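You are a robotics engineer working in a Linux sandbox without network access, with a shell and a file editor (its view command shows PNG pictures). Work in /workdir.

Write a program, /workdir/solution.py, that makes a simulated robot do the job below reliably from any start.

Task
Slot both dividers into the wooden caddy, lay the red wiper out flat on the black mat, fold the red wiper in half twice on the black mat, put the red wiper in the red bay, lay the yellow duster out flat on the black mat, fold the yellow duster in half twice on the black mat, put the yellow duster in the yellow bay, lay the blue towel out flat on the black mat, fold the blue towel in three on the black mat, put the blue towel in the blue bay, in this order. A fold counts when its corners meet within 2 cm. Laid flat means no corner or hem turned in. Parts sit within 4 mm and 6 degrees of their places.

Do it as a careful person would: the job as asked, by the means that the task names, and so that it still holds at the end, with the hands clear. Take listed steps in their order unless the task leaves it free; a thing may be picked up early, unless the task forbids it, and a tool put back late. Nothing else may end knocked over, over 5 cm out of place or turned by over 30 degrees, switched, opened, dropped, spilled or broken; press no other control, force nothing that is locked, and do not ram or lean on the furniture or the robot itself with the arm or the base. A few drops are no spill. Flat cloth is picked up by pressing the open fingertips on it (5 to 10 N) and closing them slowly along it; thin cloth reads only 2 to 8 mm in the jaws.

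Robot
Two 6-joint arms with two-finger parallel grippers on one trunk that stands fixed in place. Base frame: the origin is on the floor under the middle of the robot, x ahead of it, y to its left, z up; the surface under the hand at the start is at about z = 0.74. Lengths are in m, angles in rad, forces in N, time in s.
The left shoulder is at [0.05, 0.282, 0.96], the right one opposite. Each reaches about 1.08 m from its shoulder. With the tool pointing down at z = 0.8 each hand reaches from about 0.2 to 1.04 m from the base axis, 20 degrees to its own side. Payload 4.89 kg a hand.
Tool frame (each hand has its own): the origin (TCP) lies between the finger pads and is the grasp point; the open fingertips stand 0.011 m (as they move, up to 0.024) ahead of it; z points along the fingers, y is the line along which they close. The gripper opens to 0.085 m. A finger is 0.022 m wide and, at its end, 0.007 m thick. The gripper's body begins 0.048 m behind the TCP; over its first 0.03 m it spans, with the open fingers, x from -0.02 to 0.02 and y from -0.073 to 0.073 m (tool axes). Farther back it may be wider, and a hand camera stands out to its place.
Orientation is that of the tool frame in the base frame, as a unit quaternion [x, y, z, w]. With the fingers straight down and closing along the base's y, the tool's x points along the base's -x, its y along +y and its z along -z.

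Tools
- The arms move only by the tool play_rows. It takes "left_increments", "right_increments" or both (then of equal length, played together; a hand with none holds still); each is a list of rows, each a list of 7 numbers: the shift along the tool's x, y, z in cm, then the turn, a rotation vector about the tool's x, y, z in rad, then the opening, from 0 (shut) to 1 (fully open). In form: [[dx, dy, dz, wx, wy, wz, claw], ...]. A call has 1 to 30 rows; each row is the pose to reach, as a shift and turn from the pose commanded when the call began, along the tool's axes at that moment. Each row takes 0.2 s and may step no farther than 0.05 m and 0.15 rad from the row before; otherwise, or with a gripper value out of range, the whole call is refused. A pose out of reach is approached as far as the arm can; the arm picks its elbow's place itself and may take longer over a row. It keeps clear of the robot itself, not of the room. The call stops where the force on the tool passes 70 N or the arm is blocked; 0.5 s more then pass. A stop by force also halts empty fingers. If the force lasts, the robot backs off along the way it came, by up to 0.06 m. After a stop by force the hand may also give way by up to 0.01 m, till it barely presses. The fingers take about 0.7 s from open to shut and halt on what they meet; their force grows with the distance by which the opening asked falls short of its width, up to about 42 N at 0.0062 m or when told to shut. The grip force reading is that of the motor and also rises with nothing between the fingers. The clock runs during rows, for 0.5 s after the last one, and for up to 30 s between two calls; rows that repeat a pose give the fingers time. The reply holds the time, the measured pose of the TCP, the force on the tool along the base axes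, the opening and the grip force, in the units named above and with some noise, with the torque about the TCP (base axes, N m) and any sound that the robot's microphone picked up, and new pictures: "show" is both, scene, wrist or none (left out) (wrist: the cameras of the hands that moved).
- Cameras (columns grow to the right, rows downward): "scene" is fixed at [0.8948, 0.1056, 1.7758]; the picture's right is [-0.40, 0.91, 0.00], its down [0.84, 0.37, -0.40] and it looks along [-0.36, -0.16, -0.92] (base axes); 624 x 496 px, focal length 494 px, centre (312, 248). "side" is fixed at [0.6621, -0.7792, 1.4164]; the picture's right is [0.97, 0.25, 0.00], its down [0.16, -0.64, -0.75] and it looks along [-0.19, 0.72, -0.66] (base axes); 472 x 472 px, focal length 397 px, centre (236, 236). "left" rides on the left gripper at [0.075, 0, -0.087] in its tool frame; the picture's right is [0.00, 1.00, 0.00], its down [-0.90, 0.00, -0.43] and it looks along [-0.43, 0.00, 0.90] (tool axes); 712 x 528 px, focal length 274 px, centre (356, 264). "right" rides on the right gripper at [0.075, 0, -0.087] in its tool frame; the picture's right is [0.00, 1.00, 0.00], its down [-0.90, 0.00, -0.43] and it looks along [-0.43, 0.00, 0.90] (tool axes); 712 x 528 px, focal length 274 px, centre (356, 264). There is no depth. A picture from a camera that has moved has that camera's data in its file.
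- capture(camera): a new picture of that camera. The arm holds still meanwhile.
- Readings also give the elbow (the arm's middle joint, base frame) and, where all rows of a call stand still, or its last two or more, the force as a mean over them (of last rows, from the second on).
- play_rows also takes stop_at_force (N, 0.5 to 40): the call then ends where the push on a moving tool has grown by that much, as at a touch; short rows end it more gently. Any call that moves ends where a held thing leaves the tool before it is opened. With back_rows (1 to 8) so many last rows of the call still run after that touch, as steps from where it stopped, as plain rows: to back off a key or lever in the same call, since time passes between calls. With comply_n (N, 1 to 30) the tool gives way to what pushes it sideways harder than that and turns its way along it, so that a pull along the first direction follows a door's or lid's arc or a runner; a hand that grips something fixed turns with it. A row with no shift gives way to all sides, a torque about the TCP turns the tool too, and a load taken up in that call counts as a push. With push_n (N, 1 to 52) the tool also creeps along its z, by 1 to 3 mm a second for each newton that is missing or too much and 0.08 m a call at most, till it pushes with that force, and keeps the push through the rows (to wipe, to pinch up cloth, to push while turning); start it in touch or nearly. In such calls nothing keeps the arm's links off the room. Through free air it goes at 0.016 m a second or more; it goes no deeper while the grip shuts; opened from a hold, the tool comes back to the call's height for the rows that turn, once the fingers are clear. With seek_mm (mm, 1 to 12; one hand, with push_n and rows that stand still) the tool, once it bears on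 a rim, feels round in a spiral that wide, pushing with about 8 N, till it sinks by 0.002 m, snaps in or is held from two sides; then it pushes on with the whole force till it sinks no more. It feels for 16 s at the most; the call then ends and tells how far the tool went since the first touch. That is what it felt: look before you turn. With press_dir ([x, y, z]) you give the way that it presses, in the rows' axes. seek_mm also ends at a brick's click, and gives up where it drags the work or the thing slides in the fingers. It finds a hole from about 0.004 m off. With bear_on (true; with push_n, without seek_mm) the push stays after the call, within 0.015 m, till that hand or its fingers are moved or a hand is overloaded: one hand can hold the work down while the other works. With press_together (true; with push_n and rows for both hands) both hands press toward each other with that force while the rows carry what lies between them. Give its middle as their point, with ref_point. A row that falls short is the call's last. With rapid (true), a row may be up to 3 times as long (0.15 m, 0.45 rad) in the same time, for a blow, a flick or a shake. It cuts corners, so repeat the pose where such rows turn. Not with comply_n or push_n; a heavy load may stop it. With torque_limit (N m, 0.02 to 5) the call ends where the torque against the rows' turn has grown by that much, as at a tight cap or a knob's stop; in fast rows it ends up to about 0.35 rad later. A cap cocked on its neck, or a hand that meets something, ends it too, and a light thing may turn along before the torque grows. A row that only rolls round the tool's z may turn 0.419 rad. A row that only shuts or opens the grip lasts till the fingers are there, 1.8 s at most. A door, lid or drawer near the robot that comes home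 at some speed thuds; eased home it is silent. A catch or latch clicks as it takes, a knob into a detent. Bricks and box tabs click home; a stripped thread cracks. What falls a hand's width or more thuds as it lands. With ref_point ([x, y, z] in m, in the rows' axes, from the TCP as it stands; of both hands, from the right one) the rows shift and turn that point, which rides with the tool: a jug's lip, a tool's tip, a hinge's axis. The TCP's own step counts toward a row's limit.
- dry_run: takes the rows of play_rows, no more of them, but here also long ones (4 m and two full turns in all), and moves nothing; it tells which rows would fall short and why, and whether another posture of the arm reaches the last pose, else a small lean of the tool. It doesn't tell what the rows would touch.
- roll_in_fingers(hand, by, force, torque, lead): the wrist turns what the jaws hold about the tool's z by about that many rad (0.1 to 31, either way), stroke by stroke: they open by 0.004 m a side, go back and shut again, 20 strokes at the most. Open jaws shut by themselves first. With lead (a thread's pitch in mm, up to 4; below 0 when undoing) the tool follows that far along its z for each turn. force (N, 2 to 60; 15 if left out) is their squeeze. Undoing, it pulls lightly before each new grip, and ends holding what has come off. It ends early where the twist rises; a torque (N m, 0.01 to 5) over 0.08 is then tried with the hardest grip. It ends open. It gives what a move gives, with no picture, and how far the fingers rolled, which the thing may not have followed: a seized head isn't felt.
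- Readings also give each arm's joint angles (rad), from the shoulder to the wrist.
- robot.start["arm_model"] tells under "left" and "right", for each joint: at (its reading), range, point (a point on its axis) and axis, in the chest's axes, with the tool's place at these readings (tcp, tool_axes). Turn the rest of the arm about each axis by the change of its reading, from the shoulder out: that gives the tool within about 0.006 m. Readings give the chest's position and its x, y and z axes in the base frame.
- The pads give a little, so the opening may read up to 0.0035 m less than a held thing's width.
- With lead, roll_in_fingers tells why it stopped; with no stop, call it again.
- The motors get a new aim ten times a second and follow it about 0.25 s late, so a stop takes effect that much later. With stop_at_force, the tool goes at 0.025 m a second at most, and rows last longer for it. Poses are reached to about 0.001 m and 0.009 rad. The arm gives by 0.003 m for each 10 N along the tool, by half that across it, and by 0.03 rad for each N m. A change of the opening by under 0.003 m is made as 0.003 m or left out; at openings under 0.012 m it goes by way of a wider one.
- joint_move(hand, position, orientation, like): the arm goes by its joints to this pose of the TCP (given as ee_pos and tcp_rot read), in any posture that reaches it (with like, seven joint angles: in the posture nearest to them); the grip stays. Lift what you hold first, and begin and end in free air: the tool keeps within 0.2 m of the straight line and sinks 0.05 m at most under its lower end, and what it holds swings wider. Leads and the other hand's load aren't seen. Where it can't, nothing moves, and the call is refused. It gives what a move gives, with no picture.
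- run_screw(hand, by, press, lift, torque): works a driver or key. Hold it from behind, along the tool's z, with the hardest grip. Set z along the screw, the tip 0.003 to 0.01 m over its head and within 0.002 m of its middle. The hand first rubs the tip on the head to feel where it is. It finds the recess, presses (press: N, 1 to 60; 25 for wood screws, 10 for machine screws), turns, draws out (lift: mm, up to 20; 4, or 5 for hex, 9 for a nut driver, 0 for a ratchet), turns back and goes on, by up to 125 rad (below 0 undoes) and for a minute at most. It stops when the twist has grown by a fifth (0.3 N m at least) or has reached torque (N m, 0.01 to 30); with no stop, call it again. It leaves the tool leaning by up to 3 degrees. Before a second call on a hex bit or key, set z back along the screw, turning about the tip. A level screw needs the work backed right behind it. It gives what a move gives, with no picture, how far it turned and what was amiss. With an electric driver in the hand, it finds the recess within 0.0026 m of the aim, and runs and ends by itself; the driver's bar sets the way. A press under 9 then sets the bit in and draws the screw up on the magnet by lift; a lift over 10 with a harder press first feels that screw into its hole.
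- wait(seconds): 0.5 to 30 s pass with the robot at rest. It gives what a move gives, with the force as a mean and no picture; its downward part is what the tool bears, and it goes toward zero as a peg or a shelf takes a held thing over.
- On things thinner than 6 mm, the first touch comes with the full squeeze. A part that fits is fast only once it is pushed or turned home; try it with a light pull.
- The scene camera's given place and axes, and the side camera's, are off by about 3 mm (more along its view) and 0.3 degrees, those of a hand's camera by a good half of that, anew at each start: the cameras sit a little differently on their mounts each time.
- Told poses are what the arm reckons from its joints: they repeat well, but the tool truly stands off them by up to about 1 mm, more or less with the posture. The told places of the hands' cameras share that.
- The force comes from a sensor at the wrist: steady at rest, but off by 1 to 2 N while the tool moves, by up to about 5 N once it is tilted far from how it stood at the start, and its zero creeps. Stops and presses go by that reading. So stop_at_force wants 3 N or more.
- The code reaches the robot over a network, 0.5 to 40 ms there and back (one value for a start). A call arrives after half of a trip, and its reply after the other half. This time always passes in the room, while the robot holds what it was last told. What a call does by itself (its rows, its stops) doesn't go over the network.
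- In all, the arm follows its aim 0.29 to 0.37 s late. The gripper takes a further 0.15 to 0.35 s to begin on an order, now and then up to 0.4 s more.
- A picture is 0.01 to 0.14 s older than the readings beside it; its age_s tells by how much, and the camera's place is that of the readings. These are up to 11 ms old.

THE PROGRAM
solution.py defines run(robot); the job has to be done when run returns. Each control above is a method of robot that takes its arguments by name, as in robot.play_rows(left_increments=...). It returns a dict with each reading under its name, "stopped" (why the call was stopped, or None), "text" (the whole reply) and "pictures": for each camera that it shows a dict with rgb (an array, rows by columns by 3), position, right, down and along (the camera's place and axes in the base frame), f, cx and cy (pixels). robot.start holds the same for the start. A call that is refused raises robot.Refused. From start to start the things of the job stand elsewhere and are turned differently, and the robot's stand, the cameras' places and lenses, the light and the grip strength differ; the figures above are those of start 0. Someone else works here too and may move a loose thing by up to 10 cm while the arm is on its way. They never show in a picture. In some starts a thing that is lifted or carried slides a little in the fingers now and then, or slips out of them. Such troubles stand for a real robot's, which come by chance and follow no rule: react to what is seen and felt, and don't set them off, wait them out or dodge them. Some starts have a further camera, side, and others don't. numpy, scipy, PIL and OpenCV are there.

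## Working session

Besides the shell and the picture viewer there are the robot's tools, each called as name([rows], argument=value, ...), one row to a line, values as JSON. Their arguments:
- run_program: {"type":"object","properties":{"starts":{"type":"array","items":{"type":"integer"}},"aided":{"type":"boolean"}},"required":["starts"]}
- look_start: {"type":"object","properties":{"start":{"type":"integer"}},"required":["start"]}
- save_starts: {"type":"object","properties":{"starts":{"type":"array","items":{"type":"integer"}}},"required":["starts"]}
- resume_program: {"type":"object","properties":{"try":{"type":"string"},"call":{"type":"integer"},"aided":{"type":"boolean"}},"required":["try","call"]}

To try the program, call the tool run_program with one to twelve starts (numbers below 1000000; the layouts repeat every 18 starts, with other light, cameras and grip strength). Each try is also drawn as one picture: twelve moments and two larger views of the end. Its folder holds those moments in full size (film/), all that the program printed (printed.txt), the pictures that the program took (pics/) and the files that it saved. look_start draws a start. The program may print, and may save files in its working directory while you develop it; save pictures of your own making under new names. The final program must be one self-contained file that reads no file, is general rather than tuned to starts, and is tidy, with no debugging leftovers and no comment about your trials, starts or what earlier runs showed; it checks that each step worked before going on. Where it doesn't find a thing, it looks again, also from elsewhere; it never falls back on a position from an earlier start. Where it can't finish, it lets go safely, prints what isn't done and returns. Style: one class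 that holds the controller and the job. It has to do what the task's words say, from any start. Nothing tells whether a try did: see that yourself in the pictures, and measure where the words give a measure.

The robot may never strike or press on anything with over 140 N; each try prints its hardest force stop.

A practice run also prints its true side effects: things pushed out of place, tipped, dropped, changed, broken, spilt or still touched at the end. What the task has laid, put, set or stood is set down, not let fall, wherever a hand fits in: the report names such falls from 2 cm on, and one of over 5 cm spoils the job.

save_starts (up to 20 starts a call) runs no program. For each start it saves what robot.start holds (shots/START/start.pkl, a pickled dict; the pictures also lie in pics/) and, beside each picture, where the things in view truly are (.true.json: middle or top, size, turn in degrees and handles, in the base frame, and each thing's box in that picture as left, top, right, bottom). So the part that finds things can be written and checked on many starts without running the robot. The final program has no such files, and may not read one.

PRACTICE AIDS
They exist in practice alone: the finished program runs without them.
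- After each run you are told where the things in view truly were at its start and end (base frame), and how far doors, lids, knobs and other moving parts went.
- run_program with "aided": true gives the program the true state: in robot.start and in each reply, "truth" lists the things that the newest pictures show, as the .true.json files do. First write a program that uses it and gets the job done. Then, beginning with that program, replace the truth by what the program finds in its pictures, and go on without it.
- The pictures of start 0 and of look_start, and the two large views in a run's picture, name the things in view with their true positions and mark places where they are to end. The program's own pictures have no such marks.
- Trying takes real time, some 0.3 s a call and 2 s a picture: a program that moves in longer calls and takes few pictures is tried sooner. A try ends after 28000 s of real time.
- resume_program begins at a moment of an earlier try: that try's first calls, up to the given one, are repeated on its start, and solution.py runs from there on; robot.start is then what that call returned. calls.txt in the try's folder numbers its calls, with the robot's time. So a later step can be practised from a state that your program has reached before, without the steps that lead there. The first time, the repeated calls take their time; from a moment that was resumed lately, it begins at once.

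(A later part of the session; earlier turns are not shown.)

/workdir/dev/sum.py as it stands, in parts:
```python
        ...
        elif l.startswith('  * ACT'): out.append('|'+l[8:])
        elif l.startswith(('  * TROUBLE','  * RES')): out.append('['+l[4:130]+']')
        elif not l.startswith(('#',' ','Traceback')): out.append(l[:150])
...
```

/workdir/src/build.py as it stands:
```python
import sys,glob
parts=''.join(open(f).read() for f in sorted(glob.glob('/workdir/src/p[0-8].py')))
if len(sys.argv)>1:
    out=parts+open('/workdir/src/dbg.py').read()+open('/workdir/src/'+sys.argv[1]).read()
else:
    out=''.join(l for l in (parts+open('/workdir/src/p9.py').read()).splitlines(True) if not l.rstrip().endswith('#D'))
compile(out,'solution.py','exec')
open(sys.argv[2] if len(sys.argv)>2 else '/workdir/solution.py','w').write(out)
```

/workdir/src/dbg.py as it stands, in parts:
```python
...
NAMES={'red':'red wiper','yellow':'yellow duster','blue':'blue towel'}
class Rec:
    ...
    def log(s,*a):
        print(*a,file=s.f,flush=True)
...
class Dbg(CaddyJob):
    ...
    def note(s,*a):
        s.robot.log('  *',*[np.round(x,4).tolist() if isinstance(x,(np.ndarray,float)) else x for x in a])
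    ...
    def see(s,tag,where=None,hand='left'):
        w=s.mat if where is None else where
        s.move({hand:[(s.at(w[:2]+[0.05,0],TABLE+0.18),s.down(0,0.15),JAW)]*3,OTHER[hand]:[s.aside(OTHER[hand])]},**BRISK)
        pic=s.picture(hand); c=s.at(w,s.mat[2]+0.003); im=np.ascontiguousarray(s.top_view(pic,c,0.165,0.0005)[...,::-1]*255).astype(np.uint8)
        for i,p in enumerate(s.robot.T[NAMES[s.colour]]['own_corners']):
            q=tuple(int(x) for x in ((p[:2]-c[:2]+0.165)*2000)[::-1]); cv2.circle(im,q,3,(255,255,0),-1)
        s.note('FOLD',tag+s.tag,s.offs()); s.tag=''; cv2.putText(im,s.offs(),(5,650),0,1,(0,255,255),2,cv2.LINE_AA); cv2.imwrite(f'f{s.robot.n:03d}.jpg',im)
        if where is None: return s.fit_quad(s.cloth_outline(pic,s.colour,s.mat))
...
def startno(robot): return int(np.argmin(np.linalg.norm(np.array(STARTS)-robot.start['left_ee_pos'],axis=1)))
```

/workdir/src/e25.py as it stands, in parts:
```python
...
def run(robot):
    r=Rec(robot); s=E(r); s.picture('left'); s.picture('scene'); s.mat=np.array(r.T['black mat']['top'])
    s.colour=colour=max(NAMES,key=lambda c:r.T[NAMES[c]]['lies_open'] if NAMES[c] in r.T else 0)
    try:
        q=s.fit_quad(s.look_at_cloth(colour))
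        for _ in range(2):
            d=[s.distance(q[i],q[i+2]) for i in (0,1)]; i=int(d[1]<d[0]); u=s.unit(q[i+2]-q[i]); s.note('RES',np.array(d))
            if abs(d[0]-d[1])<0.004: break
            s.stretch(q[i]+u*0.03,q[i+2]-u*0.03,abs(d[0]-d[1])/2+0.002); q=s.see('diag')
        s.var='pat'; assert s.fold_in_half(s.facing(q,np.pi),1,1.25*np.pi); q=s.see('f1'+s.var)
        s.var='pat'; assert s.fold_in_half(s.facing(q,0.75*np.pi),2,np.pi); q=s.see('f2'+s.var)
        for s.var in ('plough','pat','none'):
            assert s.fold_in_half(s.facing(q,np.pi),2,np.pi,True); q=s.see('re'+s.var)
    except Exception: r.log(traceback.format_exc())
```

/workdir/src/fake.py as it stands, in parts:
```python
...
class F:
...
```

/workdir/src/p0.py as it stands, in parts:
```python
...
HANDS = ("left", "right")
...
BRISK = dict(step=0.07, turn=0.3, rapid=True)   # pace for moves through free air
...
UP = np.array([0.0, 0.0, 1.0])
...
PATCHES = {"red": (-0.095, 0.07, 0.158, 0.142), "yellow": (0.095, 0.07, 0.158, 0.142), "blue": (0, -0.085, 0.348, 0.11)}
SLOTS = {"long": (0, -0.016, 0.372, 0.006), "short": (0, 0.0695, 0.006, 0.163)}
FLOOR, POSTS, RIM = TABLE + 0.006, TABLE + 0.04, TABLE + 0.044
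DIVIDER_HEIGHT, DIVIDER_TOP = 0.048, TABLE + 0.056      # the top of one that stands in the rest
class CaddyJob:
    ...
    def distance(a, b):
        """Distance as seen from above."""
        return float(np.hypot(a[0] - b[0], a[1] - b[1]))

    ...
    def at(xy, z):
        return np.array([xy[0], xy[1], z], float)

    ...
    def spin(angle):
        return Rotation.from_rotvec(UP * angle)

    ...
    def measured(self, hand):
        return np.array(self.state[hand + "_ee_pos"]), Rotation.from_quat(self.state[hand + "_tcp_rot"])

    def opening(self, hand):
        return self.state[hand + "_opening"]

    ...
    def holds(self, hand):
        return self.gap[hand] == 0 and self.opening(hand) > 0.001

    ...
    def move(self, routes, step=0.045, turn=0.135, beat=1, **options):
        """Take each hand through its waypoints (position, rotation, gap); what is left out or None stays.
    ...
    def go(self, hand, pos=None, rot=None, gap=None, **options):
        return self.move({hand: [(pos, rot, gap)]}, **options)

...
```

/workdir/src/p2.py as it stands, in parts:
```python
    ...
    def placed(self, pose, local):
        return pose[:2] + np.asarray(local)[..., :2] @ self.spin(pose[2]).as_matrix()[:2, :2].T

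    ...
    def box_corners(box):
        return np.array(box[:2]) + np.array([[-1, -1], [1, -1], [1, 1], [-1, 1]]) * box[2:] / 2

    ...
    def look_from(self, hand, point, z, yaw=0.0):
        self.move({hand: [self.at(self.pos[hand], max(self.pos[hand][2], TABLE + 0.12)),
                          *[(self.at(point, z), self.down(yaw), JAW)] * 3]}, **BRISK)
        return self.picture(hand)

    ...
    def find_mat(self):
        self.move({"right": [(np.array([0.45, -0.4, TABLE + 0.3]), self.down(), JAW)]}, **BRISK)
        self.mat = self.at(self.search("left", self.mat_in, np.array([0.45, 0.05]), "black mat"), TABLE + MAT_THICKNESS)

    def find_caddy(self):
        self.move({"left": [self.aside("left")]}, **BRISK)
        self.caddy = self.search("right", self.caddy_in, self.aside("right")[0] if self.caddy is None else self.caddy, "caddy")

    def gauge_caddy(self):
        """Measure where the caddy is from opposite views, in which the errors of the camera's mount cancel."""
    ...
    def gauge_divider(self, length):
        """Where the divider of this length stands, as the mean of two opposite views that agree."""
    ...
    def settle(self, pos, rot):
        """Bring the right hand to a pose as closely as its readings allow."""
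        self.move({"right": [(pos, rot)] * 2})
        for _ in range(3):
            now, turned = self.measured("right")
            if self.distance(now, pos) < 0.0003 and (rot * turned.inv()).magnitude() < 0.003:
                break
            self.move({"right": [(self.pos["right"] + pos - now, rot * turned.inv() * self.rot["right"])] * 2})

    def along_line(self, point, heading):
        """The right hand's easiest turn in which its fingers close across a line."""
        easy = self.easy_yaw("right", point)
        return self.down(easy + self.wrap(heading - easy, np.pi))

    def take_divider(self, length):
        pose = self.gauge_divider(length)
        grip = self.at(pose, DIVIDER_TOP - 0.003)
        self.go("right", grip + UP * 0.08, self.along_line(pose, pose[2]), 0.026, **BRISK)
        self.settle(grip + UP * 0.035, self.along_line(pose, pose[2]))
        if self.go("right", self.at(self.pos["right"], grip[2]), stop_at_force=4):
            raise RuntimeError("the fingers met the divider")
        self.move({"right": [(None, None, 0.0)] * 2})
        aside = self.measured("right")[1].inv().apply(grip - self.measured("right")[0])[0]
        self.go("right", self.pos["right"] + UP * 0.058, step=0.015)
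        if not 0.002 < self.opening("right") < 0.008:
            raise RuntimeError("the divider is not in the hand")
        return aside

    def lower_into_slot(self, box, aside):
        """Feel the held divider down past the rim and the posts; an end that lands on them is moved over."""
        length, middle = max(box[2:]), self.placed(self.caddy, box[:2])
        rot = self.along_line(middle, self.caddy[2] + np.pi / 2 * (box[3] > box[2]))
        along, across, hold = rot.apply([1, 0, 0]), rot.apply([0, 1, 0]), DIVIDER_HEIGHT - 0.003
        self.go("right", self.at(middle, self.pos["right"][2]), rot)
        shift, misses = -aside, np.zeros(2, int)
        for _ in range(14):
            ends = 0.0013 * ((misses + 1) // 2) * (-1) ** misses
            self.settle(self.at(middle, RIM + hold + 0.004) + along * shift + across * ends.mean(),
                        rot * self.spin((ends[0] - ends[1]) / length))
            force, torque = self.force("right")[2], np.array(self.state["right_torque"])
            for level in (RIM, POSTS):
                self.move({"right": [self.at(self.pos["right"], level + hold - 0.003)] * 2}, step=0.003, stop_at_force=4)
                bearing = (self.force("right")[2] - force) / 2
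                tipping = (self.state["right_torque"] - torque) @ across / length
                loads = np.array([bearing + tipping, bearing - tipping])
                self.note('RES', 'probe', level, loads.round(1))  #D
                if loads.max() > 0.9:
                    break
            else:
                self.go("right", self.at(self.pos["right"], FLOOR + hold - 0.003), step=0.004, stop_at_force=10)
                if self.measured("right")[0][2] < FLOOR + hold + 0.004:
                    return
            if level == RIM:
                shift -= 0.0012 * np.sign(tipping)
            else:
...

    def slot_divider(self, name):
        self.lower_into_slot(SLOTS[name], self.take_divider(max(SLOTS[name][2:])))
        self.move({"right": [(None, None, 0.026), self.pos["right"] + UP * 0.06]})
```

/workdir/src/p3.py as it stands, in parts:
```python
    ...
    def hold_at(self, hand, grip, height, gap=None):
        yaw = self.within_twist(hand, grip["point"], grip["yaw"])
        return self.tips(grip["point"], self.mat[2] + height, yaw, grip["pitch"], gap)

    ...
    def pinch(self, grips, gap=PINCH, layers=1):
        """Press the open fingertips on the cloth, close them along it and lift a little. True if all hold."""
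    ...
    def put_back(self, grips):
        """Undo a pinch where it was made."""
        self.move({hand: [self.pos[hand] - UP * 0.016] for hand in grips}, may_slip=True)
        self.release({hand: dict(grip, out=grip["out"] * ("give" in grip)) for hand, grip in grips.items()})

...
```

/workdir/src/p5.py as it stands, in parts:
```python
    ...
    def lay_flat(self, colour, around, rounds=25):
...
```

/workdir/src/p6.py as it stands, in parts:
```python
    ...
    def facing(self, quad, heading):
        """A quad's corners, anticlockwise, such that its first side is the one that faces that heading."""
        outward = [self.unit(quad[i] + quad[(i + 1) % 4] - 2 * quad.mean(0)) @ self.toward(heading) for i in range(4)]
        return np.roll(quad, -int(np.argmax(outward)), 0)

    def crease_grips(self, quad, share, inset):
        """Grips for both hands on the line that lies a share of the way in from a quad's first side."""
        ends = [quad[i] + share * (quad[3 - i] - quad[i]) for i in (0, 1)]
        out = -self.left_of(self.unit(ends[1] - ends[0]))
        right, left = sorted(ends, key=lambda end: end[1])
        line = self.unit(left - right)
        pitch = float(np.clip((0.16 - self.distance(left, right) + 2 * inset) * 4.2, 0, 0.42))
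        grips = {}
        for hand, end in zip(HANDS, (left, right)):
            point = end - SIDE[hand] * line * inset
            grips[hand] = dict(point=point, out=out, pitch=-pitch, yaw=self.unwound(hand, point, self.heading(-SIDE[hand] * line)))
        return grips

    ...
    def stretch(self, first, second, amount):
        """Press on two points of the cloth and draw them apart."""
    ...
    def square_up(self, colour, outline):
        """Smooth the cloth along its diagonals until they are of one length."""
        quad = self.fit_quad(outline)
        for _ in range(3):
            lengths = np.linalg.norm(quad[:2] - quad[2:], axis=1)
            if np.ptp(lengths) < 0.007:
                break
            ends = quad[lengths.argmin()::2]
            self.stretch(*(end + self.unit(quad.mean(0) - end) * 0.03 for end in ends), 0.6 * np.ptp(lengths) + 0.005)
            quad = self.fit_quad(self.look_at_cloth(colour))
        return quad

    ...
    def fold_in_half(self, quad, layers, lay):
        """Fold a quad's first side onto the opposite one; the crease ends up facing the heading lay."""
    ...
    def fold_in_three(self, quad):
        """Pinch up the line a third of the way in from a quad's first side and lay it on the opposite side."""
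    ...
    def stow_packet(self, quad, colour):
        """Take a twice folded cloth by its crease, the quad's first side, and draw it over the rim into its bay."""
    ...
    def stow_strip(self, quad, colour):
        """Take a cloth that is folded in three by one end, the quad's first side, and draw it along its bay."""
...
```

```bash
cd /workdir && python3 - <<'EOF'
p='src/p2.py'; s=open(p).read()
a=s.index('    def take_divider'); 
s=s[:a]+'''    def take_divider(self, length):
        """Lift a divider out of the rest. Return how far its middle lies from the fingers, along the tool's x."""
        pose = self.gauge_divider(length)
        middle, rot = self.at(pose, DIVIDER_TOP - 0.003), self.along_line(pose, pose[2])
        grip = middle + rot.apply([0.028 * (length > 0.3), 0, 0])   # two posts stand beside the long one's middle
        self.go("right", grip + UP * 0.08, rot, 0.026, **BRISK)
        self.settle(grip + UP * 0.035, rot)
        if self.go("right", self.at(self.pos["right"], grip[2]), stop_at_force=4):
            raise RuntimeError("the fingers met the divider")
        self.move({"right": [(None, None, 0.0)] * 2})
        aside = rot.inv().apply(middle - self.measured("right")[0])[0]
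        self.go("right", self.pos["right"] + UP * 0.058, step=0.015)
        if not 0.002 < self.opening("right") < 0.008:
            raise RuntimeError("the divider is not in the hand")
        return aside

    def lower_into_slot(self, box, aside):
        """Feel the held divider down past the rim and the posts; an end that lands on them is moved over."""
        length, middle = max(box[2:]), self.placed(self.caddy, box[:2])
        rot = self.along_line(middle, self.caddy[2] + np.pi / 2 * (box[3] > box[2]))
        along, across, hold = rot.apply([1, 0, 0]), rot.apply([0, 1, 0]), DIVIDER_HEIGHT - 0.003
        self.go("right", self.at(middle, self.pos["right"][2]) - along * aside, rot)
        misses = np.zeros(2, int)
        for _ in range(16):
            ends = 0.001 * ((misses + 1) // 2) * (-1) ** misses
            self.settle(self.at(middle, RIM + hold + 0.005) - along * aside + across * ends.mean(),
                        rot * self.spin((ends[0] - ends[1]) / length))
            force, torque = self.force("right")[2], np.array(self.state["right_torque"])
            for level in (RIM, POSTS):
                met = self.move({"right": [self.at(self.pos["right"], level + hold - 0.0035)] * 2}, step=0.003, stop_at_force=5)
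                tipping = (self.state["right_torque"] - torque) @ across / (length / 2)
                tipping *= abs(tipping) > 0.75
                self.note('RES', 'RP'[level < RIM] + '!' * met + f"{self.force('right')[2] - force:.1f}/{tipping:.1f}")  #D
                if met or tipping or self.force("right")[2] - force > 3:
                    break
            else:
                self.go("right", self.at(self.pos["right"], FLOOR + hold - 0.003), step=0.004, stop_at_force=10)
                if self.measured("right")[0][2] < FLOOR + hold + 0.005:
                    return
            if level == RIM:
                aside += 0.0012 * np.sign(tipping)
            else:
                misses += [tipping >= 0, tipping <= 0]
            self.go("right", self.at(self.pos["right"], RIM + hold + 0.005))
        raise RuntimeError("the divider does not go in")

'''+s[s.index('    def slot_divider'):]
s=s.replace('''        for _ in range(3):
            now, turned''','''        for _ in range(2):
            now, turned''').replace("< 0.0003 and","< 0.0005 and")
open(p,'w').write(s)
EOF
cat > src/e30.py <<'EOF'
class E(Dbg):
    def regrip(s,quad):
        if s.hover:
            s.move({h:[s.hold_at(h,g,z,0.034) for z in (0.07,0.02,0.006)]+[(None,None,0.0)] for h,g in s.last.items()})
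            s.move({h:[s.pos[h]+UP*0.02] for h in HANDS},may_slip=True); s.tag+=' hov'+'/'.join(f'{s.opening(h)*1000:.1f}' for h in HANDS)
            if all(s.holds(h) for h in HANDS): return s.last
            s.put_back(s.last)
        grips=s.crease_grips(quad,0.004/s.distance(quad[0],quad[3]),0.026)
        if s.pinch(grips,0.04,4): return grips
        s.put_back(grips)
def run(robot):
    k=startno(robot); r=Rec(robot); s=E(r)
    s.colour=colour=['red','yellow','red','blue'][k%4] if k not in (6,10) else 'yellow'
    s.fgap=[0.034,0.042,0.05][k%3]; s.hover=k%2==0; s.note('FOLD',colour,s.fgap)
    try:
        s.find_mat()
        for name in SLOTS:
            s.find_caddy(); s.gauge_caddy()
            s.slot_divider(name); s.look_from('right',s.caddy,1.0); t=r.T[name+' divider']; s.note('RES',np.round(np.subtract(t['centre'],r.T['wooden caddy']['centre'])*1000).astype(int),int(r.clock))
        o=s.lay_flat(colour,np.array(r.T[NAMES[colour]]['centre'])[:2],7); s.note('RES',int(r.clock))
        assert o is not None
        q=s.square_up(colour,o)
        if colour=='blue':
            q=s.facing(q,0.0)
            if s.distance(q[0],q[1])>s.distance(q[0],q[3]): q=s.facing(q,np.pi/2)
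            assert s.fold_in_three(q); q=s.see('f3')
            q=min((s.facing(q,a) for a in (np.pi,-np.pi/2)),key=lambda q:s.distance(q[0],q[1]))
            assert s.stow_strip(q,colour)
        else:
            assert s.fold_in_half(s.facing(q,np.pi),1,1.25*np.pi); q=s.see('f1')
            assert s.fold_in_half(s.facing(q,0.75*np.pi),2,np.pi); q=s.see('f2')
            assert s.stow_packet(s.facing(q,np.pi),colour)
        s.see('bay',s.placed(s.caddy,PATCHES[colour]),'right')
    except Exception: r.log(traceback.format_exc())
EOF
sed -i 's/right, left = sorted(ends, key=lambda end: end\[1\])/right, left = sorted(ends, key=lambda end: end[1] + 0.2 * end[0])/' src/p6.py
cat > dev/folds.py <<'EOF'
import sys,glob
for r in sorted(glob.glob('/workdir/runs/'+sys.argv[1]+'*'),key=lambda r:int(r.split('start')[1])):
    print(r.split('start')[1]+':',' | '.join(l[9:].strip() for l in open(r+'/log.txt') if l.startswith('  * FOLD')))
EOF
sed -i "s/out.append('\['+l\[4:130\]+'\]')/out.append('['+l[4:130].replace('RES ','')+']')/" dev/sum.py
python3 src/build.py e30.py && python3 - <<'EOF'
# kinematic smoke test of the fold code
import sys; sys.argv=['x']; exec(open('/workdir/src/fake.py').read())
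f=F(0,[]); s=solution.E(solution.Rec(f)); s.spy=lambda *a:0; s.mat=np.array([.412,.125,.744]); s.caddy=np.array([.467,-.225,0]); s.fgap=.04; s.hover=True
Q=lambda a,b,t:s.placed(np.r_[s.mat[:2],t],s.box_corners((0,0,a,b)))
s.stretch(*Q(.2,.2,0)[::2],.01); s.fold_in_half(s.facing(Q(.25,.25,0),np.pi),1,1.25*np.pi); s.fold_in_half(s.facing(Q(.125,.25,.785),.75*np.pi),2,np.pi); s.stow_packet(s.facing(Q(.125,.125,0),np.pi),'red')
s.fold_in_three(s.facing(Q(.25,.28,0),np.pi/2)); s.fold_in_three(s.facing(Q(.28,.25,0),0)); s.stow_strip(s.facing(Q(.09,.25,0),-np.pi/2),'blue'); s.stow_strip(s.facing(Q(.25,.09,0),np.pi),'blue'); print('ok',s.pos)
EOF
```

```text
ok {'left': array([0.442, 0.505, 1.014]), 'right': array([ 0.322, -0.31 ,  0.84 ])}
```

```bash
cd /workdir && ls && ls src dev && wc -l src/p*.py src/e30.py solution.py
```

```text
dev
pics
runs
shots
solution.py
src
start0
dev:
all.py
base.py
core.py
dbg.py
e1.py
e10.py
e11.py
e12.py
e13.py
e14.py
e15.py
e16.py
e17.py
e18.py
e2.py
e3.py
e4.py
e5.py
e6.py
e7.py
e8.py
e9.py
folds.py
geo.py
hang.py
m.png
m2.png
m_scene0.png
m_scene1.png
m_scene2.png
mont.py
p3_old.py
rows.py
scans.py
show.py
steady.py
sum.py
tc.py
x1.py
x2.py
x3.py
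x4.py
x5.py
zoom.py

src:
build.py
dbg.py
e20.py
e21.py
e22.py
e24.py
e25.py
e29.py
e30.py
fake.py
p0.py
p1.py
p2.py
p3.py
p4.py
p5.py
p6.py
x21.py
   214 src/p0.py
   135 src/p1.py
   211 src/p2.py
   107 src/p3.py
   123 src/p4.py
   138 src/p5.py
   121 src/p6.py
    34 src/e30.py
  1188 solution.py
  2271 total
```

```bash
cd /workdir && cat src/p0.py src/p1.py
```

```text
"""Slot two dividers into a caddy, then lay out, fold and stow three cloths."""
import itertools

import cv2
import numpy as np
from scipy import ndimage
from scipy.spatial.transform import Rotation

HANDS = ("left", "right")
SIDE = {"left": 1, "right": -1}
OTHER = {"left": "right", "right": "left"}
BRISK = dict(step=0.07, turn=0.3, rapid=True)   # pace for moves through free air
SWING = 5                   # rows that one swing of a hanging cloth lasts; moves of that length leave it still
UP = np.array([0.0, 0.0, 1.0])
TABLE = 0.74                # height of the work surface
JAW = 0.085                 # full opening of a gripper
FINGERTIP = 0.024           # nearly shut fingertips stand this far ahead of the TCP
MAT_SIZE, MAT_THICKNESS = 0.33, 0.004
PINCH = 0.04                # opening with which flat cloth is pinched up
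HEM_INSET = 0.016           # a finger this far in from a hem stands fully on the cloth
COLOURS = {"red": (2, 15, 0.42), "yellow": (47, 11, 0.45), "blue": (216, 16, 0.3)}  # hue, its spread, least saturation

# The caddy in its own axes, x along its long sides. Boxes are (middle x, middle y, size x, size y).
CADDY = (0, 0, 0.394, 0.324)
PATCHES = {"red": (-0.095, 0.07, 0.158, 0.142), "yellow": (0.095, 0.07, 0.158, 0.142), "blue": (0, -0.085, 0.348, 0.11)}
SLOTS = {"long": (0, -0.016, 0.372, 0.006), "short": (0, 0.0695, 0.006, 0.163)}
FLOOR, POSTS, RIM = TABLE + 0.006, TABLE + 0.04, TABLE + 0.044
DIVIDER_HEIGHT, DIVIDER_TOP = 0.048, TABLE + 0.056      # the top of one that stands in the rest


class CaddyJob:
    """The controller and the job. A step that goes wrong raises RuntimeError and is tried again."""

    def __init__(self, robot):
        self.robot = robot
        self.state = dict(robot.start)
        self.pos, self.rot, self.gap = {}, {}, {}   # what each hand was last told
        self.unsure = set()                         # hands whose aim the robot has changed by itself
        for hand in HANDS:
            self.pos[hand], self.rot[hand] = self.measured(hand)
            self.gap[hand] = min(JAW, self.opening(hand))
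            self.gap[hand] *= self.gap[hand] > 0.012  #D
        self.mat = self.caddy = None

    # ------------------------------------------------------------------ geometry

    @staticmethod
    def unit(v):
        return np.asarray(v, float) / max(np.linalg.norm(v), 1e-9)

    @staticmethod
    def distance(a, b):
        """Distance as seen from above."""
        return float(np.hypot(a[0] - b[0], a[1] - b[1]))

    @staticmethod
    def heading(v):
        return float(np.arctan2(v[1], v[0]))

    @staticmethod
    def toward(angle):
        return np.array([np.cos(angle), np.sin(angle)])

    @staticmethod
    def left_of(v):
        return np.array([-v[1], v[0]])

    @staticmethod
    def wrap(angle, period=2 * np.pi):
        return (angle + period / 2) % period - period / 2

    @staticmethod
    def at(xy, z):
        return np.array([xy[0], xy[1], z], float)

    @staticmethod
    def spin(angle):
        return Rotation.from_rotvec(UP * angle)

    @staticmethod
    def down(yaw=0.0, pitch=0.0, roll=0.0):
        """Fingers down and closing across the heading yaw; pitch leans the wrist toward that heading."""
        return Rotation.from_euler("ZYX", [yaw, np.pi + pitch, roll])

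    def yaw(self, rot):
        return self.wrap(self.heading(rot.apply([0, 1, 0])) - np.pi / 2)

    @staticmethod
    def retreat(gap):
        """How far the fingertips draw back as the fingers swing open."""
        return 0.057 - np.sqrt(0.057 ** 2 - (gap / 2 - 0.006) ** 2)

    def tips(self, xy, z, yaw, pitch=0.0, gap=None):
        """The waypoint that puts the lowest edge of the fingertips at height z over xy."""
        rot = self.down(yaw, pitch)
        return self.at(xy, z + 0.011 * abs(np.sin(pitch))) - rot.apply(UP * FINGERTIP), rot, gap

    # ------------------------------------------------------------------ the arms

    @staticmethod
    def arm_base(hand):
        return np.array([0.06, 0.42 * SIDE[hand], 0.96])

    def easy_yaw(self, hand, pos):
        """The yaw at which the last joint is in the middle of its range."""
        reach = np.asarray(pos[:2]) - self.arm_base(hand)[:2]
        return self.heading(reach) + SIDE[hand] * np.arcsin(min(1.0, 0.127 / np.linalg.norm(reach)))

    def unwound(self, hand, pos, yaw):
        middle = self.easy_yaw(hand, pos)
        return middle + self.wrap(yaw - middle)

    def within_twist(self, hand, pos, yaw):
        middle = self.easy_yaw(hand, pos)
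        return float(np.clip(yaw, middle - 2.85, middle + 2.85))

    def wrist(self, hand, pos, rot):
        """The three wrist joints, from the tool inward."""
        outer = pos - rot.apply(UP * 0.242)
        normal = self.at(self.left_of(self.toward(self.easy_yaw(hand, outer))), 0)
        middle = outer - 0.1 * self.unit(np.cross(rot.apply(UP), normal))
        return outer, middle, middle + SIDE[hand] * 0.127 * normal

    def reaches(self, hand, pos, rot, *_):
        return np.linalg.norm(self.wrist(hand, pos, rot)[2] - self.arm_base(hand)) < 0.805

    def clearance(self, poses):
        """The least room between the two hands and wrists, each taken as a set of balls."""
        hand_balls = (((0, 0.045, -0.055), 0.025), ((0, -0.045, -0.055), 0.025), ((0.075, 0, -0.095), 0.028),
                      ((-0.04, 0, -0.12), 0.03), ((0, 0, -0.12), 0.045), ((0, 0, -0.18), 0.045))
        balls = []
        for hand, (pos, rot, *_) in poses.items():
            outer, middle, inner = self.wrist(hand, pos, rot)
            balls.append([(pos + rot.apply(centre), radius) for centre, radius in hand_balls]
                         + [(outer, 0.055), (middle, 0.055), (middle + 0.3 * (middle - outer), 0.05), (inner, 0.06)])
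        return min(np.linalg.norm(p - q) - r - s for (p, r), (q, s) in itertools.product(*balls))

    def measured(self, hand):
        return np.array(self.state[hand + "_ee_pos"]), Rotation.from_quat(self.state[hand + "_tcp_rot"])

    def opening(self, hand):
        return self.state[hand + "_opening"]

    def force(self, hand):
        return np.array(self.state[hand + "_wrist_force"])

    def holds(self, hand):
        return self.gap[hand] == 0 and self.opening(hand) > 0.001

    def play(self, paths, may_slip=False, **options):
        """Play rows given as (position, rotation, gap) in the base frame. True if they ended at a touch."""
        count = max(len(path) for path in paths.values())
        paths = {hand: list(path) + [path[-1]] * (count - len(path)) for hand, path in paths.items()}
        for first in range(0, max(count - 1, 1), 29):
            rows = {}
            for hand, path in paths.items():
                back = self.rot[hand].inv()
                rows[hand + "_increments"] = [
                    np.r_[100 * back.apply(pos - self.pos[hand]), (back * rot).as_rotvec(), min(gap / JAW, 1)].tolist()
                    for pos, rot, gap in path[first:first + 30]]
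            self.state.update(self.robot.play_rows(**rows, **options))
            stopped, short = self.state["stopped"], False
            yielding = bool(stopped) or "push_n" in options
            for hand, path in paths.items():
                self.pos[hand], self.rot[hand], self.gap[hand] = path[:first + 30][-1]
                pos, rot = self.measured(hand)
                shift, turn = np.linalg.norm(pos - self.pos[hand]), (rot * self.rot[hand].inv()).magnitude()
                short |= shift > 0.03 or turn > 0.14
                if yielding or hand in self.unsure or shift > 0.003:
                    self.pos[hand] = pos
                if turn > 0.03:
                    self.rot[hand] = rot
                (self.unsure.add if yielding else self.unsure.discard)(hand)
            if stopped and (may_slip if "left the tool" in stopped else "stop_at_force" in options):
                return True
            if stopped or (short and "push_n" not in options):
                raise RuntimeError(stopped or "a pose is out of reach")
        return False

    def move(self, routes, step=0.045, turn=0.135, beat=1, **options):
        """Take each hand through its waypoints (position, rotation, gap); what is left out or None stays.

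        Each leg lasts a multiple of beat rows.
        """
        paths = {hand: [] for hand in routes}
        now = {hand: (self.pos[hand], self.rot[hand], self.gap[hand]) for hand in routes}
        for leg in range(max(len(route) for route in routes.values())):
            goal, turns, count = {}, {}, 1
            for hand, route in routes.items():
                point = route[min(leg, len(route) - 1)]
                point = (*point, None, None) if isinstance(point, tuple) else (point, None, None)
                goal[hand] = tuple(old if new is None else new for old, new in zip(now[hand], point))
                (p0, r0, _), (p1, r1, _) = now[hand], goal[hand]
                angle = self.unwound(hand, p1, self.yaw(r1)) - self.unwound(hand, p0, self.yaw(r0))
                lean = ((self.spin(angle) * r0).inv() * r1).as_rotvec()
                turns[hand] = angle, lean
                count = max(count, np.linalg.norm(p1 - p0) / step, (abs(angle) + np.linalg.norm(lean)) / turn)
            for hand in routes:
                (p0, r0, _), (p1, _, gap), (angle, lean) = now[hand], goal[hand], turns[hand]
                paths[hand] += [(p0 + (p1 - p0) * f, self.spin(angle * f) * r0 * Rotation.from_rotvec(lean * f), gap)
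                                for f in np.linspace(0, 1, beat * int(np.ceil(count / beat)) + 1)[1:]]
            now = goal
        return self.play(paths, **options)

    def go(self, hand, pos=None, rot=None, gap=None, **options):
        return self.move({hand: [(pos, rot, gap)]}, **options)

    def rise(self, hands=HANDS, height=0.1):
        self.move({hand: [self.at(self.pos[hand], max(self.pos[hand][2], TABLE + height))] for hand in hands})

    def aside(self, hand):
        """Where a hand waits while the other one works over the mat."""
        return self.mat + [0.03, SIDE[hand] * 0.38, 0.27], self.down(), JAW

    # ------------------------------------------------------------------ seeing

    def picture(self, camera):
        return self.robot.capture(camera=camera)["pictures"][camera]

    @staticmethod
    def project(pic, points):
        rays = np.asarray(points, float) - pic["position"]
        depth = np.maximum(rays @ pic["along"], 1e-6)
        return np.stack([pic["cx"] - 0.5 + pic["f"] * (rays @ pic["right"]) / depth,
                         pic["cy"] - 0.5 + pic["f"] * (rays @ pic["down"]) / depth], -1).astype(np.float32)

    def sample(self, pic, points):
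        """The colours (0 to 1) that a picture shows at a grid of points in space."""
        return cv2.remap(pic["rgb"].astype(np.float32) / 255, self.project(pic, points), None, cv2.INTER_LINEAR)

    def top_view(self, pic, centre, half, cell=0.001):
        """The level square around centre as seen from above; rows run along x and columns along y."""
        ticks = np.arange(-half, half + cell / 2, cell)
        return self.sample(pic, centre + np.stack(np.broadcast_arrays(ticks[:, None], ticks[None, :], 0), -1))

    @staticmethod
    def balanced(view):
        """Hue, saturation and value of a view, with the camera's colour cast taken out."""
        pixels, cast = view[::3, ::3].reshape(-1, 3), 1
        for share in (0, 50):
            grey = pixels[(pixels / cast).min(1) > np.maximum(0.2, 0.72 * (pixels / cast).max(1))]
            if len(grey):
                cast = np.median(grey[grey[:, 1] >= np.percentile(grey[:, 1], share)], axis=0)
                cast /= cast.mean()
        return cv2.split(cv2.cvtColor(cv2.GaussianBlur(view / cast, (0, 0), 0.8), cv2.COLOR_RGB2HSV))

    def colour_mask(self, view, colour, least=None):
        hue, saturation, value = self.balanced(view)
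        middle, spread, usual = COLOURS[colour]
        return (np.abs(self.wrap(hue - middle, 360)) < spread) & (saturation > (least or usual)) & (value * saturation > 0.04)

    @staticmethod
    def area(outline):
        following = np.roll(outline, -1, 0)
        return 0.5 * float(np.sum(outline[:, 0] * following[:, 1] - outline[:, 1] * following[:, 0]))

    def outlines(self, mask, centre, half, cell=0.001, least=0.002):
        """The blobs of a top view, largest first, each as an anticlockwise ring of points 1 mm apart."""
        mask = cv2.morphologyEx(mask.astype(np.uint8), cv2.MORPH_CLOSE, np.ones((3, 3), np.uint8))
        found = []
        for contour in cv2.findContours(mask, cv2.RETR_EXTERNAL, cv2.CHAIN_APPROX_NONE)[0]:
            if cv2.contourArea(contour) * cell ** 2 > least:
                ring = ndimage.gaussian_filter1d(contour[:, 0, ::-1] * cell + centre[:2] - half, 1, axis=0, mode="wrap")
                ring = np.vstack([ring, ring[:1]])
                run = np.r_[0, np.cumsum(np.linalg.norm(np.diff(ring, axis=0), axis=1))]
                ring = np.stack([np.interp(np.arange(0, run[-1], 0.001), run, column) for column in ring.T], 1)
                found.append(ring if self.area(ring) > 0 else ring[::-1])
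        return sorted(found, key=self.area, reverse=True)

    @staticmethod
    def fit_line(points):
        """A point on the line through the points, and its direction from the first to the last."""
        middle = points.mean(0)
        direction = np.linalg.svd(points - middle, full_matrices=False)[2][0]
        return middle, direction * np.sign(direction @ (points[-1] - points[0]) + 1e-12)

    @staticmethod
    def crossing(first, second):
        (p, u), (q, v) = first, second
        return p + u * np.linalg.lstsq(np.stack([u, -v], 1), q - p, rcond=None)[0][0]

    def fit_quad(self, outline):
        """The corners, anticlockwise, at which the four main sides of an outline would meet."""
        quad = cv2.boxPoints(cv2.minAreaRect((outline * 1000).astype(np.float32))).astype(float) / 1000
        quad = quad if self.area(quad) > 0 else quad[::-1]
        for band in (0.03, 0.008):
            lines = []
            for start, end in zip(quad, np.roll(quad, -1, 0)):
                along = self.unit(end - start)
                share = (outline - start) @ along / max(self.distance(start, end), 1e-6)
                near = (np.abs(share - 0.5) < 0.38) & (np.abs((outline - start) @ self.left_of(along)) < band)
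                points = outline[near][np.argsort(share[near])]
                lines.append(self.fit_line(points) if len(points) > 20 else (start, along))
            quad = np.array([self.crossing(lines[i - 1], lines[i]) for i in range(4)])
        return quad

    def straight_run(self, points):
        """How far a row of points runs on straight from its first one."""
        for count in range(12, len(points), 3):
            normal = self.left_of(self.unit(points[count] - points[0]))
            if np.abs((points[:count] - points[0]) @ normal).max() > 0.002 + 0.00003 * count:
                return count / 1000
        return len(points) / 1000

    def corners(self, outline):
        """The points of a cloth's outline. Their doubt is near 0 where they look like a corner lying free."""
        before, after = outline - np.roll(outline, 10, 0), np.roll(outline, -10, 0) - outline
        bend = np.arctan2(before[:, 0] * after[:, 1] - before[:, 1] * after[:, 0], np.sum(before * after, 1))
        found = []
        for index in np.flatnonzero((bend > 0.6) & (bend == ndimage.maximum_filter1d(bend, 21, mode="wrap"))):
            arms = [outline[(index + way * np.arange(3, len(outline) // 2)) % len(outline)] for way in (1, -1)]
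            runs = [self.straight_run(arm) for arm in arms]
            lines = [self.fit_line(arm[1:int(1000 * np.clip(run - 0.005, 0.022, 0.045))]) for arm, run in zip(arms, runs)]
            sides = [direction for _, direction in lines]
            angle = np.degrees(np.arccos(np.clip(sides[0] @ sides[1], -1, 1)))
            blunt = self.distance(self.crossing(*lines), outline[index])
            doubt = (abs(angle - 89) / 12 + min(max(blunt - 0.002, 0) / 0.003, 2)
                     + sum(max(0.06 - run, 0) / 0.025 for run in runs))
            found.append(dict(index=index, point=outline[index], sides=sides, runs=runs, angle=angle, doubt=doubt))
        return found

    def cloth_outline(self, pic, colour, around, half=0.33):
        """The outline of a cloth near a place, or None."""
        centre = self.at(around, self.mat[2] + 0.002)
        view = self.top_view(pic, centre, half)
        mask = self.colour_mask(view, colour)
        x, y = (centre[axis] - half + 0.001 * np.arange(len(mask)) - self.mat[axis] for axis in (0, 1))
        mask &= ~((x[:, None] < 0.28) & (y[None, :] < -0.186))
        found = self.outlines(mask, centre, half)
        self.view = view, centre[:2] - half, pic  #D
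        return min(found, key=lambda outline: self.distance(outline.mean(0), around), default=None)

    def look_at_cloth(self, colour, around=None):
        """Look down on a cloth with the left hand and return its outline."""
        around = self.mat if around is None else around
        for _ in range(3):
            eye = self.at(around, TABLE + (0.33 if self.distance(around, self.mat) < 0.15 else 0.26))
            while not self.reaches("left", eye, self.down()):
                eye[0] -= 0.02
            self.move({"left": [(eye, self.down(), JAW)], "right": [self.aside("right")]})
            outline = self.cloth_outline(self.picture("left"), colour, around)
            if outline is None:
                break
            if self.distance(outline.mean(0), around) < 0.12:
                self.draw(outline, colour)  #D
                return outline
            around = outline.mean(0)
        raise RuntimeError(f"the {colour} cloth is not in sight")
```

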